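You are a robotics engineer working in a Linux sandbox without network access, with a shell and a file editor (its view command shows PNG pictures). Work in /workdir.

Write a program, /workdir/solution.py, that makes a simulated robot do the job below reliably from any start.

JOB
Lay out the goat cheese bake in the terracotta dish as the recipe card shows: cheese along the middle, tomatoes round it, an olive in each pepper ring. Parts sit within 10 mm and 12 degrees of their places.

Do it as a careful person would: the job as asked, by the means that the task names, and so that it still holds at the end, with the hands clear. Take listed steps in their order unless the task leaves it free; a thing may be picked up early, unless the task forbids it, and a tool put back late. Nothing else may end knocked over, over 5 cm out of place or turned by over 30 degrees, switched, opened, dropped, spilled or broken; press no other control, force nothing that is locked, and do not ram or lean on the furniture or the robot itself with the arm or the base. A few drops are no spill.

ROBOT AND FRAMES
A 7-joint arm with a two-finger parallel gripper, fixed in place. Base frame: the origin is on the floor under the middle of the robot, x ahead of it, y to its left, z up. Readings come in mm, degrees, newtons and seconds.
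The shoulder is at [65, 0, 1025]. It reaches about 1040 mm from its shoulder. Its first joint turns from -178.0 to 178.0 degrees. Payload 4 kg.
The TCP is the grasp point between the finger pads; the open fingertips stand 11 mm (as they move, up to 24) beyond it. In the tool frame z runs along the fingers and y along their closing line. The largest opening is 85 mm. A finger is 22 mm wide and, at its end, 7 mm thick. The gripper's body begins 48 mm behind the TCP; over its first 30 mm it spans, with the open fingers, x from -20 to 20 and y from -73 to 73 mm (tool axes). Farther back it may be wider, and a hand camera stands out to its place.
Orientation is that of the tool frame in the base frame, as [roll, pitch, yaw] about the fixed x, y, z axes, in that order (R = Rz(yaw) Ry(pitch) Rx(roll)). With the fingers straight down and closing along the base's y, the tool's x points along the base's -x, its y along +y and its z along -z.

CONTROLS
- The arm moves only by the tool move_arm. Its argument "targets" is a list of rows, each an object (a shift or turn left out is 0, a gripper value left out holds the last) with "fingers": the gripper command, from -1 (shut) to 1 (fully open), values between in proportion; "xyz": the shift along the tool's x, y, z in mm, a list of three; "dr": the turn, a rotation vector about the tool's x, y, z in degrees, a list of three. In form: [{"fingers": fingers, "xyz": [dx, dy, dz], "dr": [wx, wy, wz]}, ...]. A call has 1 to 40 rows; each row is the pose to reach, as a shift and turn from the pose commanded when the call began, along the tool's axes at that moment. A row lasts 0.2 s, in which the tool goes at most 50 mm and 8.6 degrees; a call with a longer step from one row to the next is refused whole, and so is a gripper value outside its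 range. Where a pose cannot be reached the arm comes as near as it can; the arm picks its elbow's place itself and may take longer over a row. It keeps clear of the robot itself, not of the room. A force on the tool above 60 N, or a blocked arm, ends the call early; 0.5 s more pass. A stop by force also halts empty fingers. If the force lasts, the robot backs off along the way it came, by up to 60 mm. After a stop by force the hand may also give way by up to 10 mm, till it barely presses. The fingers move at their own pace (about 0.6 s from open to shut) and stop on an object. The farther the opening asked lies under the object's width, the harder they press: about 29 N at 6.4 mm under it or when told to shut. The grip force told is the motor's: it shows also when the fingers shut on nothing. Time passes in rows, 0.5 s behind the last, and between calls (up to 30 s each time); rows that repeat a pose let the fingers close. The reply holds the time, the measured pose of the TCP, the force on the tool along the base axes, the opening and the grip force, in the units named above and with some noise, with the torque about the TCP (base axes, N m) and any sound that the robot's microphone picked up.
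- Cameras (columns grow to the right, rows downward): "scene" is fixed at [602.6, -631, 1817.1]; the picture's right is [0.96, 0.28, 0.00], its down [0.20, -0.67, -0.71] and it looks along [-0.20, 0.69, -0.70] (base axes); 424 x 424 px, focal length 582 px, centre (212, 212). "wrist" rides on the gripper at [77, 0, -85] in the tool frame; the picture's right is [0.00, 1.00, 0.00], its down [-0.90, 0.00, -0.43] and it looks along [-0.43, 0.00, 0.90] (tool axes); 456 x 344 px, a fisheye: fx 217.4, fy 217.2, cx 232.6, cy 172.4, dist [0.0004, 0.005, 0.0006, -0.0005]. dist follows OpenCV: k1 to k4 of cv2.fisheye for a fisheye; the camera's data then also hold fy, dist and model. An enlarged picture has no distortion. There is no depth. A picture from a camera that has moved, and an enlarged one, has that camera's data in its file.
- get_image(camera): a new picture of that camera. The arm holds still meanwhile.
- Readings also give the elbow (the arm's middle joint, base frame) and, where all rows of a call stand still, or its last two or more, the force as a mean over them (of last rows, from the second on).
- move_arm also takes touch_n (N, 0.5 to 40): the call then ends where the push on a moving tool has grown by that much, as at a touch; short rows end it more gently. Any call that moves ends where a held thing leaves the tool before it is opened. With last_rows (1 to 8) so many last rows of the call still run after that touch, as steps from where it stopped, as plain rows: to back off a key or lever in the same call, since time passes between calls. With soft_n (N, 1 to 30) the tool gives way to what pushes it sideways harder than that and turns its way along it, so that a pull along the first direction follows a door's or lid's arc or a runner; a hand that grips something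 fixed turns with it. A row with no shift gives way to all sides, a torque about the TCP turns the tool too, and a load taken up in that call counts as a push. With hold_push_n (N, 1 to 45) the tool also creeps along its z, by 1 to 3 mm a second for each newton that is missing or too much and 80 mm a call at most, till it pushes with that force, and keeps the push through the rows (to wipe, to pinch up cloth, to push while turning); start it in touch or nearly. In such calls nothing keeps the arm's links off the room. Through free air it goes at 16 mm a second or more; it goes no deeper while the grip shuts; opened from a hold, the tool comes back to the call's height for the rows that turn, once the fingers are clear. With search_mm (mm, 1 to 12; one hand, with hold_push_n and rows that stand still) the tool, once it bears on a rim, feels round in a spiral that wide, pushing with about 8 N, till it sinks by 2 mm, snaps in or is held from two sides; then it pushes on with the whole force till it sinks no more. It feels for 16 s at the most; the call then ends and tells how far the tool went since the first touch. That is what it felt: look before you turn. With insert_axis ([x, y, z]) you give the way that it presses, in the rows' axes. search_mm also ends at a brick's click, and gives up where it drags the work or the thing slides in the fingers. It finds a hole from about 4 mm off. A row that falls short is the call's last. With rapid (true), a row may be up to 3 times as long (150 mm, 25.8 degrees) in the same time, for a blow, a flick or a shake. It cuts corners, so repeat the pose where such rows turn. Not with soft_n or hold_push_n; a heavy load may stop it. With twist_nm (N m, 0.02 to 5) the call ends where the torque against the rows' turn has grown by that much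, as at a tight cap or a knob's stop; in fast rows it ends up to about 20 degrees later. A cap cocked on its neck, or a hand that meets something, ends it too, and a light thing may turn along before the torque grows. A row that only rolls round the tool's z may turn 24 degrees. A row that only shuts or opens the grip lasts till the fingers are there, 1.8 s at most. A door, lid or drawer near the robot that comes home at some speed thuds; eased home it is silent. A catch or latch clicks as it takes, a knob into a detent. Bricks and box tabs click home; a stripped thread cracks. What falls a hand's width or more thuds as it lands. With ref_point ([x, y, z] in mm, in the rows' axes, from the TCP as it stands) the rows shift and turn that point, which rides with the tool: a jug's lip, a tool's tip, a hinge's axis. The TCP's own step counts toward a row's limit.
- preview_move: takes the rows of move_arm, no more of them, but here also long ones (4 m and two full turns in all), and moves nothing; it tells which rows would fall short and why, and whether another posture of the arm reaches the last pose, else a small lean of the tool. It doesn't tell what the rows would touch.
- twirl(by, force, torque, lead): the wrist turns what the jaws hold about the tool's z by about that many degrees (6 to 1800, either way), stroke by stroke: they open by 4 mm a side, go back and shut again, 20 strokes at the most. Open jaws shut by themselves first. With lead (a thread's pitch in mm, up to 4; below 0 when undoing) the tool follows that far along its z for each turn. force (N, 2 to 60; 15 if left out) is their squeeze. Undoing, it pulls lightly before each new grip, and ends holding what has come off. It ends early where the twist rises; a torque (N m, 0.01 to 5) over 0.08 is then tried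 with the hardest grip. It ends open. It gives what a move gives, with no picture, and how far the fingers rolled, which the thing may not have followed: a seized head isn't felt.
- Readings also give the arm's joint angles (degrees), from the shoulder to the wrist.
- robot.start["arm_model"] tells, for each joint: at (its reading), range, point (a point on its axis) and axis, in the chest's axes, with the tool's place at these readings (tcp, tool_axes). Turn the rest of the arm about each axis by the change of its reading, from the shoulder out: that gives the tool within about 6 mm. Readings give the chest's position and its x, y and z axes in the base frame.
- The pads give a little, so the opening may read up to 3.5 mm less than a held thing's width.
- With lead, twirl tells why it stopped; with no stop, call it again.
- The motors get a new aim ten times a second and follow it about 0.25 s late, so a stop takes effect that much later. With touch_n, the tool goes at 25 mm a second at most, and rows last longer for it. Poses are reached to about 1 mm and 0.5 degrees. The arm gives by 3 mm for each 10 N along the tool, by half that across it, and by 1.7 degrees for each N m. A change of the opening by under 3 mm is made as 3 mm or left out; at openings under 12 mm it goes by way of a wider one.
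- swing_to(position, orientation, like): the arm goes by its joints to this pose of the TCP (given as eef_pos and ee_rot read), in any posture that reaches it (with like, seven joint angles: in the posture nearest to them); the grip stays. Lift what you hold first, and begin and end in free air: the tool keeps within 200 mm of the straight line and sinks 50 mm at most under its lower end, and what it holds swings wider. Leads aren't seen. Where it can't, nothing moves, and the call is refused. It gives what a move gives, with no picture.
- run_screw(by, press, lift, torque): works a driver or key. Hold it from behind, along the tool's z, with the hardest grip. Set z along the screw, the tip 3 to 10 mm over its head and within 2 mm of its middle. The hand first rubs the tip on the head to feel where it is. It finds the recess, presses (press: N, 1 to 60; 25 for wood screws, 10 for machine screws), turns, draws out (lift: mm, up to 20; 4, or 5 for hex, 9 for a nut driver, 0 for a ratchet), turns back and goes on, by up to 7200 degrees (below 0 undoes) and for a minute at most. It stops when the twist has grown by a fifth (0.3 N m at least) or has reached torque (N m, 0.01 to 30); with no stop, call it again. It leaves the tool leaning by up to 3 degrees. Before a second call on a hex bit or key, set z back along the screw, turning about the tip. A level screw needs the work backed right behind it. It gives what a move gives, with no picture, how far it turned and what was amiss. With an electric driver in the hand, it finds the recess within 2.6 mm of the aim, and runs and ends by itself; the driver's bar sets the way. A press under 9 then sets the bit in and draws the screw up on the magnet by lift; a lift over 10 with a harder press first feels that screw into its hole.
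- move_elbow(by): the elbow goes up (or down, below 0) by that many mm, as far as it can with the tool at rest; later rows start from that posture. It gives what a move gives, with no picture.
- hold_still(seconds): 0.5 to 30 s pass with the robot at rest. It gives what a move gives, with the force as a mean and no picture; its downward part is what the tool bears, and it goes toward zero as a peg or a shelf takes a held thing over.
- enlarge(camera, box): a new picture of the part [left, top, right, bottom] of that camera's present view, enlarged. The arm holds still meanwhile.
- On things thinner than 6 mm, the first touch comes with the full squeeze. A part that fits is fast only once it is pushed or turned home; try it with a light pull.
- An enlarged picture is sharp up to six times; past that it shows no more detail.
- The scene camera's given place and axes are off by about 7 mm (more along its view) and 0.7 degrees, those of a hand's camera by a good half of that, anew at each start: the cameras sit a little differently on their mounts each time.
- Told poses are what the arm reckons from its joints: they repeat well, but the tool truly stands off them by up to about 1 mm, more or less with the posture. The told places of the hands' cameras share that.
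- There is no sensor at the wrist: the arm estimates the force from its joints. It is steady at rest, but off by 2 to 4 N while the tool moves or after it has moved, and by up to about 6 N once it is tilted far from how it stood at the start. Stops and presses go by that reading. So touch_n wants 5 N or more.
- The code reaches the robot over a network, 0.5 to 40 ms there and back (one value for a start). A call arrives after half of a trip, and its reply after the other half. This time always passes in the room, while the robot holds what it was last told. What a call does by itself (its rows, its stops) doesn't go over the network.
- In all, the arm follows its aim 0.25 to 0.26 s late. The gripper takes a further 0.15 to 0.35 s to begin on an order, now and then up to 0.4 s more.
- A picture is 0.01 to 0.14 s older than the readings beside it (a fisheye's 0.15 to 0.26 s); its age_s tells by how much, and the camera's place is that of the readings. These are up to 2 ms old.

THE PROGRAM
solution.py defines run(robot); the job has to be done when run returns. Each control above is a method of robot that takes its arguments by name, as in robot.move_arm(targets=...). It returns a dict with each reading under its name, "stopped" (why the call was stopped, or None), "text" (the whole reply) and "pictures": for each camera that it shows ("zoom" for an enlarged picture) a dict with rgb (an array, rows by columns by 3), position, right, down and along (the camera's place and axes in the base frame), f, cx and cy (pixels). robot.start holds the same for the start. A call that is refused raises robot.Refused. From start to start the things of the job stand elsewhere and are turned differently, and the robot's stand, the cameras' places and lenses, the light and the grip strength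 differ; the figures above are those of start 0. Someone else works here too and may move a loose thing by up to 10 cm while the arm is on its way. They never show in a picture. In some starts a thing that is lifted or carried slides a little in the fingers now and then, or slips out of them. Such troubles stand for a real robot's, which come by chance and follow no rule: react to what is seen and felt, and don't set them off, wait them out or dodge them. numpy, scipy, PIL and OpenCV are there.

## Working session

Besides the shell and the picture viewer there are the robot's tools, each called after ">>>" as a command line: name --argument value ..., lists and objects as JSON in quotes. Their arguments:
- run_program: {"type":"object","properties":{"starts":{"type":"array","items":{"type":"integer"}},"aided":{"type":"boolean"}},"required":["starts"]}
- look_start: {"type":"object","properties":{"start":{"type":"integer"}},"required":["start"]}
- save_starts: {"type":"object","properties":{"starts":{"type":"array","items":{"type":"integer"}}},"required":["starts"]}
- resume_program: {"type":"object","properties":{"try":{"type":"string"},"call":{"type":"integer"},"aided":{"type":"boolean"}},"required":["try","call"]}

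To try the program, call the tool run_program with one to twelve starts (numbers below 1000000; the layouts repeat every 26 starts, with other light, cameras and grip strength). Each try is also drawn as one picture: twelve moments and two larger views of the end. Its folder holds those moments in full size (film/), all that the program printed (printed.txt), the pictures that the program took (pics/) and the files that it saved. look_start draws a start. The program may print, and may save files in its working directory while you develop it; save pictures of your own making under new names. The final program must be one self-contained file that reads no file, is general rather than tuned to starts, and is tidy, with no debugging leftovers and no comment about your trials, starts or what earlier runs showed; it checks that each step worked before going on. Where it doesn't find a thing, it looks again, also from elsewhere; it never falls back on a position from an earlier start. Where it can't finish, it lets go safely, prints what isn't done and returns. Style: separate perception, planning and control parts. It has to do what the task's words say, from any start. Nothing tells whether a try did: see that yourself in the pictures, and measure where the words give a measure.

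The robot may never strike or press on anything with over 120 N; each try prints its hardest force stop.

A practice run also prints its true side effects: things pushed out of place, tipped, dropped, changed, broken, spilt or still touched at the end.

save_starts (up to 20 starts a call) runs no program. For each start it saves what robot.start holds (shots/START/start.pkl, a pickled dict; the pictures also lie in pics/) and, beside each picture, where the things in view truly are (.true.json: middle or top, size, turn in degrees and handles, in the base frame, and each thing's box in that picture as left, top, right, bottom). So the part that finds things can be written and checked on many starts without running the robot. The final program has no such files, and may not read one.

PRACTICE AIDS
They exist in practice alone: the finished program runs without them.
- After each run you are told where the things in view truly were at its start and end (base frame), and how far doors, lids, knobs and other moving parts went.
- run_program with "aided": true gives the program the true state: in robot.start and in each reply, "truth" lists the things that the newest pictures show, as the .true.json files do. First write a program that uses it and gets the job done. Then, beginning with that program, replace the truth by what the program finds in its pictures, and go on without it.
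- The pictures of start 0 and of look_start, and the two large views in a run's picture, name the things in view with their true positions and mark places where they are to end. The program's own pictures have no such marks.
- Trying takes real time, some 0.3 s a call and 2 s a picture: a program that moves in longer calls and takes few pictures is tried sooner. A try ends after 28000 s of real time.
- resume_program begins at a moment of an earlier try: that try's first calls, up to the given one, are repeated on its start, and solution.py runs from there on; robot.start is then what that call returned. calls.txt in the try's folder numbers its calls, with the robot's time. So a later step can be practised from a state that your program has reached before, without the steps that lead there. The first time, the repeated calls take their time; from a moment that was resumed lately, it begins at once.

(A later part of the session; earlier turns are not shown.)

```bash
cd /workdir && cat src/c_fitting.py
```

```text
# ======================================================================================
# Perception: fitting outlines
# ======================================================================================

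DISH, BOARD = "dish", "board"
ANGLES = np.linspace(0, 2 * np.pi, 48, endpoint=False)
SPOKES = np.column_stack([np.cos(ANGLES), np.sin(ANGLES), 0 * ANGLES])
BUMPS = 7
LEVEL = 9.0

# What is greater inside a thing than outside, as weights of the tones; None for any change.
INSIDE = {CHEESE: None, RING: None, TOMATO: (1, 0, -0.5), OLIVE: (-0.5, -0.5, -1),
          DISH: (1, 0, 0), BOARD: (-1, -1, 0.5)}
FAINT_EDGE = {CHEESE: 0.008, RING: 0.04, TOMATO: 0.04, OLIVE: 0.05, DISH: 0.02, BOARD: 0.03}
ANY_CHANGE = np.array([1.5, 1.5, 1.0], np.float32)


def skin(kind, left, right):
    """Points on the skin of an oblong part. `left` and `right` give how far it reaches to
    either side, at even steps round its outline from the front end to the back."""
    length, width, height = SIZE[kind]
    steps, round_about = grid(np.linspace(0, np.pi, 61), ANGLES).T
    left, right = (CubicSpline(np.linspace(0, np.pi, len(side) + 2), [0, *side, 0])(steps)
                   for side in (left, right))
    girth = (left + right) / 2
    return np.column_stack([length / 2 * np.cos(steps),
                            (left - right) / 2 + girth * np.cos(round_about),
                            girth * height / width * np.sin(round_about)])


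SKINS = {TOMATO: skin(TOMATO, [6.4, 16.6, 18.3, 19, 17.5, 13.9, 8.4], [8.1, 14.9, 18.5, 19, 16.2, 13.2, 8.4]),
         OLIVE: skin(OLIVE, [4.5, 7.7, 8.8, 7.7, 4.5], [4.5, 7.7, 8.8, 7.7, 4.5])}

# The edges of the round parts: radius, height, +1 for an outer edge or -1 for a hole, and
# between which slopes of the view onto the wall there (above 0 from outside) they show.
CIRCLES = {CHEESE: [(23.6, 8.5, 1, -9, 0), (22.4, 10, 1, 0, 9), (23.6, -8.5, 1, 0.1, 9)],
           RING: [(19.4, 5.0, 1, -9, 9), (15.1, 5.0, -1, -9, 9)]}


def outline(kind, eye):
    """The edges of a part that show from `eye`: points and their anticlockwise tangents,
    all in the part's own frame."""
    if kind in SKINS:
        toward = unit(eye)
        side = unit(np.cross(toward, [0.6, 0.8, 0.01]))
        outward = SPOKES[:, :2] @ np.array([side, np.cross(toward, side)])
        seen = SKINS[kind] / (np.linalg.norm(eye) - SKINS[kind] @ toward)[:, None]
        return SKINS[kind][(seen @ outward.T).argmax(0)], np.cross(toward, outward)
    points, tangents = [], []
    for radius, height, sense, low, high in CIRCLES[kind]:
        slope = (SPOKES @ eye - radius) / abs(eye[2])
        spokes = SPOKES[(slope > low) & (slope <= high)]
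        points.append(radius * spokes + height * UP)
        tangents.append(sense * np.cross(UP, spokes))
    return np.concatenate(points), np.concatenate(tangents)


def bumped(points, bumps):
    """The points of a round part, moved in or out by its small unevenness."""
    angle = np.arctan2(points[:, 1], points[:, 0])
    waves = [np.ones_like(angle)] + [wave(k * angle) for k in (2, 3, 4) for wave in (np.cos, np.sin)]
    return points + unit(points * [1, 1, 0]) * (bumps @ waves)[:, None]


def outward_in(view, points, tangents):
    """The pixels of edge points, and the direction out of the thing at each."""
    pixels = view.project(points)
    along = unit(view.project(points + tangents) - pixels)
    return pixels, along[:, ::-1] * [-1, 1]


@dataclass(frozen=True, eq=False)
class Edges:
    """Where a view shows an edge near each of some expected points, and how clearly."""
    view: View
    pixels: np.ndarray
    outward: np.ndarray
    weights: np.ndarray
    shown: np.ndarray
    scale: float

    @staticmethod
    def near(view, kind, points, tangents, reach):
        pixels, outward = outward_in(view, points, tangents)
        scale = view.pixels_per_mm(points.mean(0))
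        steps = int(2 * reach * scale) + 7
        offsets = np.arange(-steps, steps + 1) / 2
        line = pixels[:, None] + outward[:, None] * offsets[:, None]
        along = outward[:, None, ::-1] * [1, -1]
        profile = np.mean([sample(view.tones, line + shift * along) for shift in range(-3, 4)], 0)
        drop = -2 * ndimage.gaussian_filter1d(profile, 2, axis=1, order=1)
        strength = (np.linalg.norm(drop * ANY_CHANGE, axis=-1) if INSIDE[kind] is None
                    else np.maximum(drop @ INSIDE[kind], 0))
        clarity = strength ** 2 / (strength ** 2 + FAINT_EDGE[kind] ** 2)
        peak = strength == ndimage.maximum_filter1d(strength, 7, axis=1)
        within = np.abs(offsets) <= reach * scale + 0.5
        merit = peak * within * clarity * strength ** 0.3 * np.exp(-(offsets / (reach * scale + 1)) ** 2)
        if kind == DISH:  # the gloss on the rim makes a second edge, a little farther in
            merit *= np.exp(offsets / scale / 3.5)
        rows, best = np.arange(len(points)), merit.argmax(1).clip(1, 2 * steps - 1)
        before, at, after = (strength[rows, best + k] for k in (-1, 0, 1))
        nudge = np.clip((after - before) / (2 * at - before - after + 1e-9) / 4, -0.25, 0.25)
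        shown = view.shows(points)
        return Edges(view, pixels + outward * (offsets[best] + nudge)[:, None], outward,
                     clarity[rows, best] * (merit.max(1) > 0) * shown, shown, scale)

    def misses(self, points, view=None):
        """How far these points lie outside the edges that were found, in mm."""
        pixels = (view or self.view).project(points)
        return ((pixels - self.pixels) * self.outward).sum(1) / self.scale


def settle(kind, views, shape, values, doubt, reaches, tolerance, aim=lambda view, values: view):
    """Change the values till the outline that they describe lies on the views' edges.

    shape(view, values) gives the outline as the view sees it now, as a function that
    returns its points and tangents for any values. `doubt` is how far each value may
    well be off. Returns the values and the share of the outline that lies on edges.
    """
    first = values = np.array(values, float)
    for reach in reaches:
        drawn = [shape(view, values) for view in views]
        found = [Edges.near(aim(view, values), kind, *draw(values), reach)
                 for view, draw in zip(views, drawn)]
        weights = np.concatenate([edges.weights for edges in found])

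        def misses(trial):
            return np.concatenate([edges.misses(draw(trial)[0], aim(view, trial))
                                   for view, draw, edges in zip(views, drawn, found)])

        for _ in range(3):
            now = misses(values)
            change = np.column_stack([misses(values + step) - now for step in np.diag(doubt) / 100]) * 100
            trust = weights / (1 + (now / max(tolerance, reach / 3)) ** 2) ** 2 / tolerance ** 2
            values = values - doubt * np.linalg.solve(
                change.T * trust @ change + np.eye(len(values)),
                change.T * trust @ now + (values - first) / doubt)
    shown = sum(edges.shown.sum() for edges in found)
    support = weights @ np.exp(-(misses(values) / (2 * tolerance)) ** 2)
    return values, support / max(shown, len(weights) / 2)


def edge_field(view, kind):
    """For each pixel the direction out of the thing, if an edge of it runs near by."""
    faint = FAINT_EDGE[kind]
    if INSIDE[kind] is None:
        square = (slopes(view.tones * ANY_CHANGE, 1.5) ** 2).sum(-1)
        edges = square / (np.abs(square) + faint ** 2)
    else:
        drop = -slopes(view.tones @ np.float32(INSIDE[kind]), 1.0)
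        edges = drop * np.abs(drop) / (np.abs(drop) ** 2 + faint ** 2)
    return cv2.merge([edges.real.astype(np.float32), edges.imag.astype(np.float32)])


def likely_frames(views, kind, centre, turns, shifts, count):
    """The best few of all these turns and shifts of a part, judged by the views' edges."""
    scores = np.zeros((len(turns), len(shifts)))
    for view in views:
        edges = cv2.GaussianBlur(edge_field(view, kind), (0, 0), view.pixels_per_mm(centre))
        moves = view.project(centre + shifts) - view.project(centre)
        for row, axes in zip(scores, turns):
            frame = Frame(centre, axes)
            points, tangents = outline(kind, frame.inner(view.eye.origin))
            pixels, outward = outward_in(view, frame.outer(points), tangents @ axes.T)
            wanted = (outward @ [1, 1j]) ** (2 if INSIDE[kind] is None else 1)
            wanted = np.column_stack([wanted.real, wanted.imag]) / len(points)
            row += sample(edges, pixels + moves[:, None]).reshape(len(shifts), -1) @ wanted.ravel()
    return [Frame(centre + shifts[scores[k].argmax()], turns[k])
            for k in np.argsort(-scores.max(1))[:count]]


def refine_part(views, kind, frame, shift_doubt, turn_doubt):
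    """Fit a part that is nearly in this frame. The doubts go along the frame's axes."""
    def posed(values):
        return frame @ Frame(values[:3], turn(values[3:6]))

    def shape(view, values):
        points, tangents = outline(kind, posed(values).inner(view.eye.origin))

        def draw(trial):
            pose = posed(trial)
            body = bumped(points, trial[6:]) if kind in ROUND else points * (1 + trial[6] / SIZE[kind][1])
            return pose.outer(body), tangents @ pose.axes.T
        return draw

    doubt = np.r_[shift_doubt, turn_doubt, [0.2] + [0.7] * (BUMPS - 1) if kind in ROUND else 0.2]
    values, support = settle(kind, views, shape, 0 * doubt, doubt, (2.5, 2.5, 2, 1.5, 1), 0.4)
    return Part(kind, posed(values), support)


def recheck_part(views, part):
    """Fit a part again that should still be as it was."""
    return refine_part(views, part.kind, part.frame, [3, 3, 0.5], [0.01, 0.01, 5 * (part.kind not in ROUND) + 0.01])


def measure_part(views, guess, rises=range(-9, 16, 3), may_lean=False):
    """Fit a part near a guess to close views from different sides.

    `rises` are the heights above the guess that are tried. Only round parts lean.
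    """
    kind = guess.kind
    shifts = grid(np.arange(-14, 15, 2), np.arange(-14, 15, 2), rises)
    shift_doubt = [5, 5, 5 if len(rises) > 1 else 0.5]

    def fits(turns, turn_doubt):
        return [refine_part(views, kind, frame, shift_doubt, turn_doubt)
                for frame in likely_frames(views, kind, guess.centre, turns, shifts, 4)]

    if kind not in ROUND:
        found = fits([turn(UP * yaw) for yaw in range(0, SYMMETRY[kind], 15)], [0.01, 0.01, 10])
    else:
        found = fits([np.eye(3)], [0.01] * 3)
        if may_lean:
            found += fits([turn(tilt * heading(side)) for tilt, step in ((12, 45), (22, 30), (33, 24))
                           for side in range(0, 360, step)], [10, 10, 0.01])
    return max(found, key=lambda part: part.score + 0.05 * (part.frame.tilt < LEVEL))


def rested(part, levels):
    """The part laid flat on the nearest of these levels, if it is close to lying so."""
    if part.frame.tilt > LEVEL:
        return part
    height = min(np.array(levels) + SIZE[part.kind][2] / 2, key=lambda z: abs(z - part.centre[2]))
    if abs(height - part.centre[2]) > 8:
        height = max(part.centre[2], TABLE_Z + SIZE[part.kind][2] / 2)
    return replace(part, frame=Frame.level(*part.centre[:2], height, part.frame.yaw))


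def rim_shape(values):
    """The dish's outline for the values x, y and yaw."""
    dish = Frame.level(values[0], values[1], RIM_Z + 0.5, values[2])
    spokes = np.r_[SPOKES, SPOKES @ turn(UP * 180 / len(SPOKES))]
    radii = np.r_[DISH_RADII, 0]
    return dish.outer(spokes * radii), unit(np.cross(UP, spokes) * radii) @ dish.axes.T


def measure_dish(views, dish):
    """Fit the dish's rim. Returns its frame and how well the views bear it out."""
    values, support = settle(DISH, views, lambda *_: rim_shape, [*dish.origin[:2], dish.yaw],
                             np.array([10, 10, 5.0]), (8, 4, 2), 0.5)
    return Frame.level(values[0], values[1], TABLE_Z, values[2]), support


def measure_mount(views, dish):
    """How the wrist camera sits off its told place, from views of the dish's rim."""
    def mount(values):
        return Frame(values[3:6], turn(values[6:]))

    values, support = settle(DISH, views, lambda *_: rim_shape, [*dish.origin[:2], dish.yaw] + [0] * 6,
                             np.array([20, 20, 5, 4, 4, 4, 0.5, 0.5, 0.5]), (12, 8, 5, 3, 2), 0.5,
                             lambda view, values: view.remounted(mount(values)))
    return mount(values), Frame.level(values[0], values[1], TABLE_Z, values[2]), support


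def measure_board(views, board):
    """Fit the edges of the cutting board."""
    steps = np.linspace(-0.45, 0.45, 16)
    side = np.column_stack([0 * steps + 0.5, steps, 0 * steps])
    points = np.concatenate([side @ turn(UP * 90 * k).T for k in range(4)])
    tangents = np.repeat([heading(90 * k + 90) for k in range(4)], len(steps), 0)

    def draw(values):
        frame = Frame.level(values[0], values[1], BOARD_Z, values[2])
        return frame.outer(points * [*BOARD_SIZE, 0]), tangents @ frame.axes.T

    values, _ = settle(BOARD, views, lambda *_: draw, [*board.origin[:2], board.yaw],
                       np.array([10, 10, 3.0]), (10, 6, 3), 1.0)
    return Frame.level(values[0], values[1], BOARD_Z, values[2])
```

```bash
cd /workdir && cat src/d_planning.py src/e_control.py
```

```text
# ======================================================================================
# Planning
# ======================================================================================

@dataclass(frozen=True)
class Place:
    """Where the recipe wants a part, in the dish's frame, and the place that it lies on."""
    kind: str
    x: float
    y: float
    yaw: float = 0.0
    on: "Place" = None

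    @property
    def frame(self):
        floor = CHEESE_TOP_Z if self.on else SAUCE_Z
        return Frame.level(self.x, self.y, floor - TABLE_Z + SIZE[self.kind][2] / 2, self.yaw)

    @property
    def stack(self):
        """This place and those under it."""
        return [self] + (self.on.stack if self.on else [])

    def error(self, frame):
        """How far a part with this frame in the dish is off: in mm and in degrees."""
        twist = 0 if self.kind in ROUND else wrap(frame.yaw - self.yaw, 180)
        return np.linalg.norm(frame.origin - self.frame.origin), max(abs(twist), frame.tilt)

    def __str__(self):
        return f"{self.kind} at ({self.x:.0f}, {self.y:.0f}) in the dish"


def recipe():
    """The card's steps in their order. On each side the two outer tomatoes go in first,
    while there is room for the fingers at their ends."""
    cheeses = [Place(CHEESE, x, 0) for x in (-60, 0, 60)]
    tomatoes = [Place(TOMATO, x, side * y, side * yaw) for side in (1, -1)
                for x, y, yaw in ((-74, 51, 16.5), (74, 51, -16.5), (0, 61, 0))]
    rings = [Place(RING, cheese.x, 0, on=cheese) for cheese in cheeses]
    olives = [Place(OLIVE, ring.x, 0, on=ring) for ring in rings]
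    return cheeses + tomatoes + rings + olives


class Trouble(Exception):
    """A step did not work out."""


WRIST_BACK = 309.5
LEAST_STRETCH, MOST_STRETCH, MOST_TWIST = 280.0, 722.0, 138.0
WIDE_OPEN = 85.0
APPROACH = 55.0
CARRY_Z = RIM_Z + 20
VIEW_DISTANCE, BASELINE = 240.0, 100.0
FINGERS_DOWN = np.diag([1.0, -1.0, -1.0])


def pointing(yaw, lean):
    """Tool axes: fingers down at this yaw, then leaned by this rotation vector."""
    return turn(lean) @ turn(UP * yaw) @ FINGERS_DOWN


def yaw_and_lean(axes):
    lean = tilt_to(-axes[:, 2])
    return bearing(turn(-lean) @ axes[:, 0]), lean


def wrist(tool):
    """The wrist as seen from the shoulder."""
    return tool.outer([0, 0, -WRIST_BACK]) - SHOULDER


def twist(tool):
    """About how far the last joint is turned for this pose."""
    return wrap(yaw_and_lean(tool.axes)[0] - bearing(wrist(tool)))


def reach_margin(tool):
    stretch = np.linalg.norm(wrist(tool))
    return min(stretch - LEAST_STRETCH, MOST_STRETCH - stretch)


def backed(tool, distance):
    return tool.shifted(-distance * tool.axes[:, 2])


@cache
def hand_points(opening):
    """Points on the fingers, the gripper's body and the camera, in the tool frame."""
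    fingers = [(x, side * (opening / 2 + share * finger_thickness(behind)), fingertip(opening) - behind)
               for behind, x, side, share in grid([0, 6, 12, 17, 20, 27, 35, 50],
                                                  [-11, -5.5, 0, 5.5, 11], [-1, 1], [0, 1])]
    return np.r_[fingers, grid([-20, 20], np.linspace(-73, 73, 7), [-48, -78]),
                 grid([55, 110], [-30, 0, 30], [-65, -160]), 50 * SPOKES[::4] - 180 * UP]


@dataclass(frozen=True, eq=False)
class Surroundings:
    """What the hand has to keep clear of. `loose` parts are known only roughly; `shunned`
    are tool poses in which a grip has failed."""
    card: Frame
    dish: Frame = None
    board: Frame = None
    placed: tuple = ()
    loose: tuple = ()
    shunned: tuple = ()

    def card_room(self, tool):
        return card_distance(self.card, tool.outer(hand_points(WIDE_OPEN))).min()

    def room(self, points):
        """The least distance of these points from anything. Heights are known well, so
        room above a flat top counts fourfold."""
        def above(level):
            return 4 * (points[:, 2] - level)

        rim = rim_distance(self.dish, points)
        wall = np.interp(points[:, 2], [SAUCE_Z, RIM_Z], [-21, -9]) - rim
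        gaps = [above(TABLE_Z), card_distance(self.card, points) - 12,
                np.maximum.reduce([rim, points[:, 2] - RIM_Z, np.minimum(wall, above(SAUCE_Z))])]
        if self.board:
            gaps.append(np.maximum(board_distance(self.board, points) - 1, above(BOARD_Z)))
        for part in self.placed + self.loose:
            local, half = part.frame.inner(points), np.array(SIZE[part.kind]) / 2
            if part in self.loose:
                half = np.array([half[0], half[0], half[2] + 4])
            if part.kind in ROUND:
                gap = np.maximum(np.hypot(*local.T[:2]) - half[0], 4 * (local[:, 2] - half[2]))
            else:
                gap = np.linalg.norm(local, axis=1) * (1 - 1 / np.linalg.norm(local / half, 2.3, axis=1))
            gaps.append(np.maximum(gap, -2) if part in self.loose else gap)
        return np.min(gaps)

    def failures(self, tool):
        """How often a grip much like this one has failed."""
        return sum(np.linalg.norm(tool.origin - other.origin) < 4
                   and abs(tool.axes[:, 1] @ other.axes[:, 1]) > 0.95 for other in self.shunned)


@dataclass(frozen=True, eq=False)
class Grip:
    """A way to hold a part: the tool's frame in the part's frame, and the width held."""
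    tool: Frame
    width: float
    cost: float


@dataclass(frozen=True, eq=False)
class Transfer:
    """A plan for one part: where and how wide the hand takes it and where it lets go."""
    part: Part = None
    grip: Grip = None
    pick: Frame = None
    put: Frame = None
    opening: float = 0.0
    cost: float = np.inf

    @property
    def result(self):
        return Part(self.part.kind, self.put @ self.grip.tool.inverse())

    @property
    def is_nudge(self):
        move = self.pick.inverse() @ self.put
        return np.linalg.norm(move.origin) < 14 and np.linalg.norm(turn_vector(move.axes)) < 35


# The choices for a grip, each with its cost: the closing line's angle to the part's long
# axis, the fingertips' height above its underside, and its place across the pads.
HOLDS = {CHEESE: ({90: 0}, {5: 0, 9: 1, 13: 3}, {0: 0}),
         RING: ({90: 0}, {2: 0, 4: 1.5, 6: 4}, {0: 0}),
         TOMATO: ({90: 0, 270: 0, 0: 1, 180: 1}, {9: 0, 12.5: 1}, {0: 0}),
         OLIVE: ({angle: abs(angle - 90) / 15 for angle in range(0, 180, 15)},
                 {8: 0, 10.7: 7}, {0: 0, -5: 1.5, 5: 1.5})}
RELEASE_GAP = 8.0
LEAST_ROOM = -4.0


def grips(kind):
    length, breadth, height = SIZE[kind]
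    choices = [options.items() for options in HOLDS[kind]]
    for *picks, pitch in product(*choices, range(-32, 33, 8)):
        (angle, tips, aside), costs = zip(*picks)
        axes = turn(UP * (angle + 90)) @ FINGERS_DOWN @ turn([0, pitch, 0])
        width = np.linalg.norm(heading(angle) * [length, breadth, 0])
        beyond_middle = (height / 2 - tips - 11 * abs(axes[2, 0])) / abs(axes[2, 2])
        if beyond_middle > -2.5:
            tool = Frame(axes @ [aside, 0, beyond_middle - fingertip(width)], axes)
            yield Grip(tool, width, sum(costs) + abs(pitch) / 8 + max(0, 2 - beyond_middle))


def best_pose(kind, frame, grip, gap, around):
    """The cost and the best tool pose for this grip on a part in this frame, with the
    fingers opening by a gap."""
    hand = np.r_[hand_points(grip.width), hand_points(grip.width + gap)]
    best = np.inf, None
    for yaw in range(0, 360, SYMMETRY[kind]):
        tool = frame @ Frame.level(0, 0, 0, yaw) @ grip.tool
        raised = tool.shifted(UP * (CARRY_Z - TABLE_Z))
        margin = min(reach_margin(pose) for pose in (tool, raised, backed(tool, APPROACH)))
        if margin < 0 or abs(twist(tool)) > MOST_TWIST:
            continue
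        cost = (twist(tool) / 110) ** 2 + tool.tilt / 20 + max(0, 20 - margin) / 20 + 8 * around.failures(tool)
        if cost < best[0]:
            room = around.room(tool.outer(hand))
            cost += max(0, 6 - room) ** 2 / 3 if room > LEAST_ROOM else np.inf
            best = min(best, (cost, tool), key=itemgetter(0))
    return best


def plan_transfer(part, goals, around):
    """The best way to take a part to one of the goals: pairs of a frame and a cost.
    The plan's cost is infinite if there is no way."""
    plan = Transfer()
    for grip in sorted(grips(part.kind), key=lambda grip: grip.cost):
        if grip.cost >= plan.cost:
            break
        cost, put = np.inf, None
        for goal, extra in goals:
            if extra < cost:
                pose_cost, pose = best_pose(part.kind, goal, grip, RELEASE_GAP, around)
                cost, put = min((cost, put), (extra + pose_cost, pose), key=itemgetter(0))
        for gap, extra in ((16, 0), (8, 1.5)):
            if grip.cost + cost + extra < plan.cost:
                pose_cost, pick = best_pose(part.kind, part.frame, grip, gap, around)
                if grip.cost + cost + extra + pose_cost < plan.cost:
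                    plan = Transfer(part, grip, pick, put, grip.width + gap, grip.cost + cost + extra + pose_cost)
    return plan


def plan_view(seat, eye, target, around, turned=0, leaned=0, baseline=0):
    """Tool poses that put the camera, which sits at `seat` on the tool, at `eye` and a
    baseline to the side of it, with the target in view. The tool is twisted and leaned
    outward about as asked; a place out of reach is drawn in."""
    outward = heading(bearing(eye - SHOULDER))
    inward = outward * np.sign(450 - spacing(eye, SHOULDER))
    options = grid(np.arange(0, 400, 20), np.arange(-120, 121, 20), np.arange(-18, 25, 6), [1, -1])
    costs = np.abs(options[:, :3] - [0, turned, leaned]) @ [1 / 2, 1 / 15, 1 / 4]
    for pull, yaw, lean, side in options[np.argsort(costs, kind="stable")]:
        axes = pointing(bearing(outward) + yaw, np.cross(outward, UP) * lean)
        first = Frame(eye + pull * inward - axes @ seat.origin, axes)
        poses = first, first.shifted(side * baseline * axes[:, 1])
        sights = [unit((tool @ seat).inner(target)) for tool in poses]
        if (all(reach_margin(tool) > 0 and abs(twist(tool)) < MOST_TWIST for tool in poses)
                and all(-0.5 < sight[1] < 0.1 and sight[2] > 0.8 for sight in sights)
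                and all(around.card_room(tool) > 30 for tool in poses)):
            return poses
    raise Trouble("no place to look from")


def plan_path(start, start_twist, goal, around, step):
    """Poses from start to goal, a step apart at most. The way bends where a straight one
    would leave the arm's reach or come near the card."""
    (yaw, lean), (goal_yaw, goal_lean) = yaw_and_lean(start.axes), yaw_and_lean(goal.axes)
    swing = (bearing(wrist(goal)) + twist(goal)) - (bearing(wrist(start)) + start_twist)
    swing += wrap(goal_yaw - yaw - swing)
    distance = np.linalg.norm(goal.origin - start.origin)
    count = int(1.3 * max(distance / step, (abs(swing) + np.linalg.norm(goal_lean - lean)) / 7.5)) + 1
    shares = np.arange(1, count + 1) / count
    shares -= 0.2 * np.sin(2 * np.pi * shares) / (2 * np.pi)

    def path(bend):
        for share in shares:
            point = start.origin + share * (goal.origin - start.origin)
            pull = np.clip(450 - spacing(point, SHOULDER), -distance / 4, distance / 4)
            point = point + heading(bearing(point - SHOULDER)) * pull * bend * np.sin(np.pi * share)
            yield Frame(point, pointing(yaw + share * swing, lean + share * (goal_lean - lean)))

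    def shortfall(poses):
        return max(max(0, -5 - reach_margin(pose), 25 - around.card_room(pose)) for pose in poses)

    return min((list(path(bend)) for bend in (0, 0.25, 0.5, 0.75, 1)), key=shortfall)


# ======================================================================================
# Control
# ======================================================================================

class Arm:
    """Moves the arm and the fingers, and checks that they did as asked."""
    HOLDING_FORCE = 1.0
    GENTLE_FORCES = 2.6, 8.0
    SQUEEZE = {CHEESE: 2.3, RING: 3.4, TOMATO: 3.9, OLIVE: 2.7}  # closing past the width, mm

    def __init__(self, robot):
        self.robot, self.reading = robot, robot.start
        self.aimed_opening = WIDE_OPEN

    @property
    def pose(self):
        return Frame(np.array(self.reading["eef_pos"], float),
                     Rotation.from_euler("xyz", self.reading["ee_rot"], degrees=True).as_matrix())

    @property
    def opening(self):
        return self.reading["opening"]

    @property
    def holding(self):
        return self.reading["gripper_force"] > self.HOLDING_FORCE

    def follow(self, poses, **guard):
        """Pass through the poses. Returns why the arm stopped early, or None."""
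        aimed = self.pose
        poses = list(poses)
        while poses:
            batch, poses = poses[:20], poses[20:]
            steps = [aimed.inverse() @ pose for pose in batch + batch[-1:] * (0 if poses else 2)]
            self.reading = self.robot.move_arm(targets=[
                {"xyz": step.origin.tolist(), "dr": turn_vector(step.axes).tolist(),
                 "fingers": self.aimed_opening / 42.5 - 1} for step in steps], **guard)
            if self.reading["stopped"]:
                return self.reading["stopped"]
            aimed = batch[-1]
        return None

    def slide(self, goal, step=30.0, **guard):
        """Go straight to a pose near by. Returns why the arm stopped early, or None."""
        start = self.pose
        move = start.inverse() @ goal
        rotation = turn_vector(move.axes)
        count = int(max(np.linalg.norm(move.origin) / step, np.linalg.norm(rotation) / 6)) + 1
        return self.follow((start @ Frame(share * move.origin, turn(share * rotation))
                            for share in np.arange(1, count + 1) / count), **guard)

    def rise(self, height):
        if self.pose.origin[2] < height - 2:
            self.slide(self.pose.shifted(UP * (height - self.pose.origin[2])))

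    def travel(self, goal, around, step=40.0):
        """Go to a pose through free air, never lower than the lower end."""
        for _ in range(3):
            last_joint = self.reading["joint angles"][6]
            now = last_joint + wrap(twist(self.pose) - last_joint)
            stop = self.follow(plan_path(self.pose, now, goal, around, step))
            if stop:
                raise Trouble(f"stopped on the way: {stop}")
            self.raise_elbow()
            miss = self.pose.inverse() @ goal
            if np.linalg.norm(miss.origin) < 5 and np.linalg.norm(turn_vector(miss.axes)) < 2:
                return
        raise Trouble("the arm did not get there")

    def raise_elbow(self):
        """Bring the elbow back up if it has swung aside, where the arm is less exact."""
        line = unit(wrist(self.pose))
        elbow = np.array(self.reading["elbow"]) - SHOULDER
        elbow -= line * (elbow @ line)
        highest = np.linalg.norm(elbow) * np.hypot(*line[:2])
        if elbow[2] < 0.94 * highest:
            self.reading = self.robot.move_elbow(by=float(highest - elbow[2]))

    def feel_to(self, goal, step):
        """Go straight to a pose, stopping at a touch. Returns how far short it ended."""
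        self.slide(goal, step, touch_n=7)
        return np.linalg.norm(goal.origin - self.pose.origin)

    def open_to(self, opening):
        """Set the fingers and wait till they have come to rest."""
        self.aimed_opening = float(np.clip(opening, 0, WIDE_OPEN))
        self.follow([self.pose])
        self.reading = self.robot.hold_still(seconds=0.5)

    def release(self, opening):
        for _ in range(3):
            self.open_to(opening)
            if not self.holding and self.opening > self.aimed_opening - 1.5:
                return

    def grip(self, kind, width):
        """Close on a part of about this width, only as hard as holding it takes.

        The fingers make no small steps, so each new try starts from a wider opening.
        """
        least, most = self.GENTLE_FORCES
        self.open_to(width + 1.2)
        for _ in range(4):
            if self.holding:
                width = self.opening + 0.3
                self.release(width + RELEASE_GAP)
            self.open_to(width - self.SQUEEZE[kind])
            force = self.reading["gripper_force"]
            if least < force < most:
                return True
            width += np.clip((force - 4.5) / 3, -1.6, 3)
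            self.release(width + RELEASE_GAP)
        return False


class Camera:
    """Takes pictures with the wrist camera."""

    def __init__(self, arm):
        self.arm = arm
        self.plain = View.of(arm.robot.start["pictures"]["wrist"])
        self.seat = arm.pose.inverse() @ self.plain.eye
        self.mount = Frame.level(0, 0, 0, 0)

    def view(self, reply, name):
        return View.of(reply["pictures"][name], self.arm.pose, self.arm.opening).remounted(self.mount)

    def look(self):
        return self.view(self.arm.robot.get_image(camera="wrist"), "wrist")

    def zoom(self, target, radius):
        """An enlarged picture of what lies within a radius of the target."""
        now = replace(self.plain, eye=self.arm.pose @ self.seat)
        size = np.array(now.tones.shape[1::-1])
        half = min(size.min() // 2 - 1, int(now.picture["f"] * np.arctan(radius / np.linalg.norm(target - now.eye.origin))))
        middle = np.clip(now.project(target), half, size - half).astype(int)
        box = np.r_[middle - half, middle + half].tolist()
        return self.view(self.arm.robot.enlarge(camera="wrist", box=box), "zoom")
```

```bash
cd /workdir && cat src/f_job.py; cat dev/shim.py dev/build.py
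```

```text
# ======================================================================================
# The job
# ======================================================================================

class Cook:
    """Finds the things, then fills the recipe's places one by one, checking each."""
    SURE_FIT = 0.45
    GOOD, FAIR, TOLERABLE = (5.0, 7.0), (8.0, 9.0), (10.0, 12.0)
    TRIES = 10
    AWKWARD = 16.0

    def __init__(self, robot):
        self.robot, self.arm = robot, Arm(robot)
        self.camera = Camera(self.arm)
        self.card = self.dish = self.board = self.wood = None
        self.loose = {kind: [] for kind in SIZE}  # parts still to take, as roughly seen
        self.placed = {}  # for each filled place, its part in the dish's frame
        self.vacated = []  # parts as they lay before they were taken
        self.shunned = []
        self.surveys = 0

    def lying_at(self, place):
        return replace(self.placed[place], frame=self.dish @ self.placed[place].frame)

    def note(self, place, part):
        self.placed[place] = replace(part, frame=self.dish.inverse() @ part.frame)

    def around(self, loose=(), without=None):
        """The surroundings, leaving out the part at one place with all that lies on it."""
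        placed = [self.lying_at(place) for place in self.placed if without not in place.stack]
        return Surroundings(self.card, self.dish, self.board, tuple(placed), tuple(loose), tuple(self.shunned))

    def go(self, pose, opening=WIDE_OPEN):
        """Take the empty hand to a pose."""
        self.arm.rise(min(pose.origin[2], CARRY_Z + 50))
        self.arm.aimed_opening = opening
        self.arm.travel(pose, self.around())

    def go_to_view(self, eye, target, **how):
        """Take the camera to a viewpoint. Returns the pose for a second view beside it."""
        first, second = plan_view(self.camera.seat, eye, target, self.around(), **how)
        self.go(first)
        return second

    def overview(self, spot):
        spot = spot * [1, 1, 0] + TABLE_Z * UP
        self.go_to_view(spot + 450 * UP, spot, leaned=20)
        return self.camera.look()

    def find(self, views, kind, centre, reach):
        """Parts of a kind that are not yet in their places."""
        taken = [part.centre for part in self.around().placed if part.kind == kind]
        return [part for part in find_parts(views, kind, centre, reach, self.card, self.wood)
                if all(spacing(part.centre, other) > 0.6 * SIZE[kind][1] + 8 for other in taken)]

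    def remember(self, part, score):
        """Put a part on the list of loose ones; the highest score is taken first."""
        self.forget(part)
        self.loose[part.kind].append(replace(part, score=score))

    def forget(self, part):
        self.loose[part.kind] = [other for other in self.loose[part.kind]
                                 if spacing(other.centre, part.centre) > SIZE[part.kind][1] * 0.8]

    # ---- getting the bearings ----

    def prepare(self):
        picture = self.robot.start["pictures"]["scene"]
        for _ in range(3):
            self.card = self.card or find_card(View.of(picture))
            picture = picture if self.card else self.robot.get_image(camera="scene")["pictures"]["scene"]
        if self.card is None:
            raise Trouble("the recipe card was not found")
        self.arm.rise(1075)
        self.search_dish()
        self.calibrate()
        self.survey()

    def search_dish(self):
        for back, across in ((-250, 0), (-280, 150), (-280, -150), (-380, 0), (-250, 350), (-250, -350)):
            spot = self.card.outer([back, across, 0])
            view = self.overview(spot)
            self.wood = wood_tone(view, self.card) if self.wood is None else self.wood
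            dish = find_dish(view, spot, self.card, self.wood)
            if dish:
                return self.set_dish(dish)
        raise Trouble("the dish was not found")

    def set_dish(self, dish):
        """Of the dish's two ends, +x stays the same one: at first the right or far one."""
        wanted = self.dish.yaw if self.dish else self.card.yaw - 55
        self.dish = Frame.level(*dish.origin, wanted + wrap(dish.yaw - wanted, 180))

    def calibrate(self):
        """Look at the dish's rim from all round, to learn how the camera truly sits."""
        for _ in range(3):
            middle, views = self.dish.origin + (RIM_Z - TABLE_Z) * UP, []
            for turned, height, ahead, aside in ((-100, 300, 40, 70), (-40, 380, 60, -80), (0, 240, 10, 0),
                                                 (40, 380, 60, 80), (100, 300, 40, -70)):
                offset = turn(UP * (bearing(middle - SHOULDER) + turned)) @ [ahead, aside, height]
                self.go_to_view(middle + offset, middle, turned=turned)
                views.append(self.camera.zoom(middle, 200))
            mount, dish, support = measure_mount(views, self.dish)
            if support > self.SURE_FIT:
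                self.camera.mount = self.camera.mount @ mount
                return self.set_dish(dish)
            self.search_dish()
        raise Trouble("the dish's rim could not be measured")

    def survey(self):
        """Look over the table for the board and the parts, each time from other places."""
        middle = self.card.inner(self.dish.origin)[1]
        back, shift = ((-250, 0), (-380, 100), (-130, -100))[self.surveys % 3]
        self.surveys += 1
        views = [self.overview(self.card.outer([back, middle + across + shift, 0]))
                 for across in (330, 0, -220, -440)]
        board = find_board(views, self.dish.origin, self.card, self.wood)
        self.board = measure_board(views, board) if board else self.board
        self.loose = {kind: self.find(views, kind, self.dish.origin, 760) for kind in SIZE}

    # ---- looking closely ----

    def levels(self, part):
        """The heights of the surfaces that a part may rest on where it is."""
        if rim_distance(self.dish, part.centre) < 0:
            return [SAUCE_Z, CHEESE_TOP_Z]
        floors = [TABLE_Z, TRAY_Z][part.kind == TOMATO:][:1]
        if self.board is None:
            return floors + [BOARD_Z]
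        edge = board_distance(self.board, part.centre)
        return floors * int(edge > -6) + [BOARD_Z] * int(edge < SIZE[part.kind][0] / 2 + 8)

    def measure(self, views, guess, place=None):
        """Fit a part. One that is near its place lies level there; others may lean where
        surfaces of different heights meet."""
        if place:
            floor = (self.dish @ place.frame).origin[2]
            level = replace(guess, frame=Frame.level(*guess.centre[:2], floor, guess.frame.yaw))
            part = measure_part(views, level, rises=[0])
            if part.score > self.SURE_FIT and spacing(part.centre, (self.dish @ place.frame).origin) < 10:
                return rested(part, [floor - SIZE[part.kind][2] / 2])
        part = measure_part(views, guess, may_lean=len(self.levels(guess)) > 1)
        return rested(part, self.levels(part))

    def inspect(self, guess, place=None):
        """Measure the part at a place or the loose one near a guess. Returns it and its
        loose neighbours."""
        for _ in range(3):
            aside = self.go_to_view(guess.centre + VIEW_DISTANCE * UP, guess.centre, baseline=BASELINE)
            wide = self.camera.look()
            if place:
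                break
            near = self.find([wide], guess.kind, guess.centre, 150)
            if not near:
                raise Trouble(f"no {guess.kind} lies where one was seen")
            before = guess
            guess = max(near, key=lambda part: part.score + 0.25 * (spacing(part.centre, before.centre) < 25)
                        - spacing(part.centre, before.centre) / 800)
            if spacing(guess.centre, before.centre) < 15:
                break
        views = [self.camera.zoom(guess.centre, 55)]
        self.go(aside)
        views.append(self.camera.zoom(guess.centre, 55))
        part = self.measure(views, guess, place)
        if part.score < self.SURE_FIT:
            self.placed.pop(place, None)
            raise Trouble(f"the {guess.kind} could not be made out")
        neighbours = [other for kind in SIZE for other in self.find([wide], kind, part.centre, 130)
                      if other.score > SURE_LIKENESS[kind]
                      and spacing(other.centre, part.centre) > (SIZE[part.kind][1] + SIZE[kind][1]) / 2 - 4]
        return part, neighbours

    def locate(self, kind):
        """Measure the likeliest loose part of this kind."""
        if not self.loose[kind]:
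            self.survey()
        if not self.loose[kind]:
            raise Trouble(f"no {kind} was found")
        guess = max(self.loose[kind], key=lambda part: part.score)
        self.forget(guess)
        part, neighbours = self.inspect(guess)
        self.forget(part)
        return part, neighbours

    def dish_has_moved(self, dish, support):
        return (support < self.SURE_FIT - 0.1 or spacing(dish.origin, self.dish.origin) > 3
                or abs(wrap(dish.yaw - self.dish.yaw)) > 2)

    def check_dish(self):
        """Measure the dish and every part that was put in it, and look for strays."""
        for _ in range(3):
            middle = self.dish.origin + 30 * UP
            aside = self.go_to_view(middle + 270 * UP, middle, leaned=6, baseline=BASELINE)
            dish, support = measure_dish([self.camera.zoom(middle, 200)], self.dish)
            if support > self.SURE_FIT and spacing(dish.origin, self.dish.origin) < 10:
                break
            self.search_dish()
        else:
            raise Trouble("the dish could not be made out")
        if spacing(dish.origin, self.dish.origin) > 1.5 or abs(wrap(dish.yaw - self.dish.yaw)) > 1:
            self.set_dish(dish)
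        views = [self.camera.zoom(middle, 120)]
        self.go(aside)
        views.append(self.camera.zoom(middle, 120))
        for place in list(self.placed):
            known = self.lying_at(place)
            part = recheck_part(views, known)
            if not 0 < 0.8 * known.score < part.score or spacing(part.centre, known.centre) > 2.5:
                part = self.measure(views, known, place)
            if part.score < self.SURE_FIT - 0.1:
                del self.placed[place]
                self.remember(known, 2)
            else:
                self.note(place, rested(part, self.levels(part)))
        for kind in SIZE:
            for part in self.find(views, kind, middle, 180):
                if part.score > SURE_LIKENESS[kind] and rim_distance(self.dish, part.centre) < -10:
                    self.remember(part, 1.5)

    # ---- moving a part ----

    def goals(self, place):
        """The frames in which a part fills this place, each with a cost."""
        frame = place.frame
        if place.kind == OLIVE:  # the fingers do not fit into the ring, so it is let go just above
            frame = frame.shifted((self.placed[place.on].centre - frame.origin) * [1, 1, 0])
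            return [((self.dish @ frame).shifted(UP * drop), drop) for drop in (0, 1.5, 3, 4.5, 7, 10)]
        frame = self.dish @ frame
        return [(frame, 0)] + [(frame @ Frame.level(0, 0, 0, 180), 25)] * (place.kind == TOMATO)

    def plan_parking(self, part, neighbours):
        """A plan that lays a part where another of its kind lay, to take it anew from there."""
        spots = [other.frame for other in self.vacated if other.kind == part.kind]
        if any(spacing(spot.origin, part.centre) < 15 for spot in spots):
            return Transfer()
        return plan_transfer(part, [(spot, 0) for spot in spots], self.around(neighbours))

    def pick(self, plan):
        arm, part = self.arm, plan.part
        hover = backed(plan.pick, APPROACH)
        self.go(hover.shifted(UP * max(0, CARRY_Z + 25 - hover.origin[2])), plan.opening)
        arm.slide(hover)
        again = recheck_part([self.camera.zoom(part.centre, 50)], part)
        if again.score < 0.3 or spacing(again.centre, part.centre) > 3.5:
            raise Trouble(f"the {part.kind} has moved")
        if arm.feel_to(plan.pick, 5) > 2.5 or not arm.grip(part.kind, plan.grip.width):
            self.shunned.append(plan.pick)
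            raise Trouble(f"the fingers did not get hold of the {part.kind}")

    def carry(self, plan, start, goal):
        """Lift the held part from one pose and bring it above another."""
        arm, in_hand = self.arm, plan.grip.tool.inverse()
        start, goal = (pose.shifted(UP * max(10, CARRY_Z - Part(plan.part.kind, pose @ in_hand).foot))
                       for pose in (start, goal))
        if arm.slide(arm.pose.shifted(UP * 8), 4) or arm.slide(start, 20) or not arm.holding:
            raise Trouble(f"the {plan.part.kind} slipped out")
        arm.travel(goal, self.around(), step=30)
        if not arm.holding:
            raise Trouble(f"the {plan.part.kind} slipped out")

    def set_down(self, plan, goal):
        if self.arm.feel_to(goal.shifted(UP * 0.3), 4) > 14 and self.arm.holding:
            raise Trouble(f"something is in the way of the {plan.part.kind}")
        self.let_go()

    def let_go(self):
        arm = self.arm
        arm.release(arm.opening + RELEASE_GAP * arm.holding + 1)
        arm.slide(backed(arm.pose, 40), 15)

    def transfer(self, plan):
        self.pick(plan)
        if plan.is_nudge:
            self.arm.slide(self.arm.pose.shifted(UP * 1.5))
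            self.arm.feel_to(plan.put.shifted(UP * 1.5), 2)
        else:
            self.carry(plan, plan.pick, plan.put)
            self.camera.zoom(self.arm.pose.outer(plan.grip.tool.inverse().origin), 45)
            into_dish = rim_distance(self.dish, plan.put.origin) < 0
            if into_dish and self.dish_has_moved(*measure_dish([self.camera.look()], self.dish)):
                raise Trouble("the dish has moved")
        self.set_down(plan, plan.put)

    def recover(self, plan):
        """After a setback: lay a part that is still held back where it was, free the hand,
        and note where to look for the part."""
        arm = self.arm
        if arm.holding:
            with suppress(Trouble):
                self.carry(plan, arm.pose, plan.pick)
                self.set_down(plan, plan.pick)
                self.remember(plan.part, 2)
                return
        under_hand = Frame.level(*arm.pose.outer([0, 0, 15])[:2], plan.part.centre[2], 0)
        far = spacing(under_hand.origin, plan.part.centre) > 40
        self.remember(replace(plan.part, frame=under_hand) if far else plan.part, 2)
        self.let_go()

    def fill(self, place, limits):
        """Bring a part to this place, or set right the one that lies there."""
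        if place in self.placed:
            part, neighbours = self.inspect(self.lying_at(place), place)
            self.note(place, part)
            if self.within(place, limits):
                return
        else:
            part, neighbours = self.locate(place.kind)
        direct = plan = plan_transfer(part, self.goals(place), self.around(neighbours, without=place))
        if plan.cost > self.AWKWARD and place not in self.placed:
            parking = self.plan_parking(part, neighbours)
            plan = parking if parking.cost < direct.cost - self.AWKWARD / 2 else direct
        if plan.cost == np.inf:
            if place not in self.placed:
                self.remember(part, SURE_LIKENESS[part.kind])
            raise Trouble(f"no room or reach to move the {part.kind}")
        try:
            self.transfer(plan)
        except Trouble:
            self.recover(plan)
            raise
        if plan is not direct:
            self.remember(plan.result, 2)
            return
        if part.frame.tilt < LEVEL and rim_distance(self.dish, part.centre) > 0:
            self.vacated.append(part)
        self.note(place, plan.result)
        self.check_dish()

    def within(self, place, limits):
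        return place in self.placed and np.all(np.less(place.error(self.placed[place].frame), limits))

    def work(self):
        self.prepare()
        places = recipe()
        tries = dict.fromkeys(places, 0)

        def limits(place):
            """A part is set right readily while it is the newest, later only if need be."""
            newest = not any(other in self.placed for other in places[places.index(place) + 1:])
            return self.GOOD if newest and tries[place] < 3 and place.kind != OLIVE else self.FAIR

        while True:
            waiting = [place for place in places if tries[place] < self.TRIES
                       and not self.within(place, limits(place))
                       and (place.on is None or place.on in self.placed)]
            if not waiting:
                break
            place = waiting[0]
            tries[place] += 1
            try:
                self.fill(place, limits(place))
            except Trouble as trouble:
                print(f"Trying again: {trouble}.")
                self.check_dish()

    def undone(self):
        return [place for place in recipe() if not self.within(place, self.TOLERABLE)]


def run(robot):
    cook = Cook(robot)
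    try:
        cook.work()
    except Trouble as trouble:
        print(f"Stopped: {trouble}.")
    undone = cook.undone()
    print("Not done: " + "; ".join(map(str, undone)) if undone else "The bake is laid out.")
# ---- development logging (not part of the final program) ----
import pickle as _pickle, time as _time, traceback as _tb
_LOG=[];_TXT=open('trace.txt','w');_STATE={}
_KIND={'goat cheese round':CHEESE,'plum tomato':TOMATO,'pepper ring':RING,'black olive':OLIVE}
def _say(*a): print('%6.1f'%_STATE.get('clock',0),*a,file=_TXT,flush=True)
def _vs(part):
    T=[t for t in _STATE.get('truth') or [] if _KIND.get(t['name'])==part.kind]
    s='%s %s yaw %.0f tilt %.0f sc %.2f'%(part.kind[:6],part.centre.round(1),part.frame.yaw,part.frame.tilt,part.score)
    if T:
        t=min(T,key=lambda t:np.linalg.norm(part.centre-t['centre']))
        s+=' | err %s dyaw %.0f truetilt %.0f'%((part.centre-t['centre']).round(1),0 if part.kind in ROUND else wrap(part.frame.yaw-t['yaw'],360 if part.kind==TOMATO else 180),t['tilt'])
    return s
def _held(r):
    if r['gripper_force']<1 or not r.get('truth'): return ''
    tool=Frame(np.array(r['eef_pos'],float),Rotation.from_euler('xyz',r['ee_rot'],degrees=True).as_matrix())
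    t=min(r['truth'],key=lambda t:np.linalg.norm(tool.inner(t['centre'])-[0,0,15]))
    return 'HELD %s yaw %.0f tilt %.0f'%(tool.inner(t['centre']).round(1),wrap(t['yaw']-tool.yaw),t['tilt'])
class _Robot:
    def __init__(s,r): s._r=r;s.start=r.start;s.Refused=r.Refused;s.n=0
    def __getattr__(s,name):
        f=getattr(s._r,name)
        def call(**kw):
            s.n+=1;r=f(**kw);_STATE['clock']=r.get('clock',_STATE.get('clock',0))
            if r.get('truth'): _STATE['truth']=r['truth']
            if name in('get_image','enlarge'):
                who=[fr.name for fr in _tb.extract_stack() if fr.name in vars(Cook)]
                _LOG.append(dict(n=s.n,tag=who[-1],who=who,cam=list(r['pictures'].values())[-1] if name=='get_image' else r['pictures']['zoom'],truth=r.get('truth'),p=_STATE['cook'].arm.reading['eef_pos'],rot=_STATE['cook'].arm.reading['ee_rot'],op=_STATE['cook'].arm.reading['opening'],box=kw.get('box'),mount=_STATE['cook'].camera.mount.origin.tolist()+turn_vector(_STATE['cook'].camera.mount.axes).tolist()))
                _say('  #%d pic'%s.n,len(_LOG)-1,who[-1])
            else:
                snd=[l for l in r['text'].split('\n') if 'sound' in l.lower() or 'thud' in l.lower()]
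                _say('  #%d'%s.n,name,len(kw.get('targets',[])),'T' if 'touch_n' in kw else '',r['eef_pos'],'F',r['contact_force'],'op %.1f/%.1f'%(r['opening'],_STATE['cook'].arm.aimed_opening),'g',r['gripper_force'],'j7',r['joint angles'][6],(r['stopped'] or '')[:60],*snd,_held(r))
            return r
        return call
def _wrap(name,show):
    f=globals()[name]
    def g(*a,**k):
        r=f(*a,**k);_say(name,show(r,*a));return r
    globals()[name]=g
def _idx(views): return [next((i for i in range(len(_LOG)-1,-1,-1) if _LOG[i]['cam'] is v.picture),None) for v in views]
_FITS=[]
def _fit(name):
    def show(r,views,guess,*_):
        _FITS.append((name,_idx(views),guess.kind,guess.frame.origin,guess.frame.axes,r.frame.origin,r.frame.axes,r.score));return _vs(r)
    _wrap(name,show)
_fit('measure_part');_fit('recheck_part')
def _dish(d):
    T=[t for t in _STATE.get('truth') or [] if 'dish' in t['name']]
    return '%s %.1f'%(d.origin[:2].round(1),d.yaw)+(' | err %s %.1f'%((d.origin-T[0]['centre'])[:2].round(1),wrap(d.yaw-T[0]['yaw'],180)) if T else '')
_wrap('measure_dish',lambda r,*a:_dish(r[0])+' sup %.2f'%r[1])
_wrap('measure_mount',lambda r,*a:'%s %s '%(r[0].origin.round(1),turn_vector(r[0].axes).round(2))+_dish(r[1])+' sup %.2f'%r[2])
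_wrap('find_parts',lambda r,v,k,*a:k+' '+' '.join('(%d,%d)%.2f'%(*p.centre[:2],p.score) for p in r))
_PLANS=[]
def _fr(f): return None if f is None else (f.origin,f.axes)
def _plan(r,part,goals,ar):
    pp=lambda p:(p.kind,_fr(p.frame),p.score)
    _PLANS.append(dict(t=_STATE['clock'],part=pp(part),goals=[(_fr(g),c) for g,c in goals],card=_fr(ar.card),dish=_fr(ar.dish),board=_fr(ar.board),placed=[pp(p) for p in ar.placed],loose=[pp(p) for p in ar.loose],shunned=[_fr(p) for p in ar.shunned]))
    if r.cost==np.inf: return 'NONE'
    return 'w %.1f open %.1f cost %.1f/%.1f pick tilt %.0f tw %.0f put tilt %.0f tw %.0f room %.1f %.1f nb %d%s'%(r.grip.width,r.opening,r.grip.cost,r.cost,r.pick.tilt,twist(r.pick),r.put.tilt,twist(r.put),ar.room(r.pick.outer(hand_points(r.opening))),ar.room(r.put.outer(hand_points(r.grip.width+RELEASE_GAP))),len(ar.loose),' NUDGE'*int(r.is_nudge))
_wrap('plan_transfer',_plan)
_init=Cook.__init__
def _i(s,r): _STATE['cook']=s;_init(s,r)
Cook.__init__=_i
_fill=Cook.fill
def _f(s,place,limits):
    _say('==== FILL',place)
    try: _fill(s,place,limits)
    except Trouble as t: _say('TROUBLE',t);raise
    _say('RESULT',place,np.round(place.error(s.placed[place].frame),1) if place in s.placed else None)
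Cook.fill=_f
_run=run
def run(robot):
    np.set_printoptions(suppress=True);t0=_time.process_time()
    try: _run(_Robot(robot))
    finally:
        _say('cpu',_time.process_time()-t0);c=_STATE['cook']
        _pickle.dump(_LOG,open('log.pkl','wb'));_pickle.dump(dict(fits=_FITS,plans=_PLANS,card=c.card and (c.card.origin,c.card.axes),wood=c.wood),open('fits.pkl','wb'))
import glob,sys
def source(): return ''.join(open(f).read() for f in sorted(glob.glob('/workdir/src/*.py'))).rstrip('\n')+'\n'
if __name__=='__main__':
    s=source()
    for f in sys.argv[1:]: s+='\n\n'+open(f).read()
    open('/workdir/solution.py','w').write(s)
```

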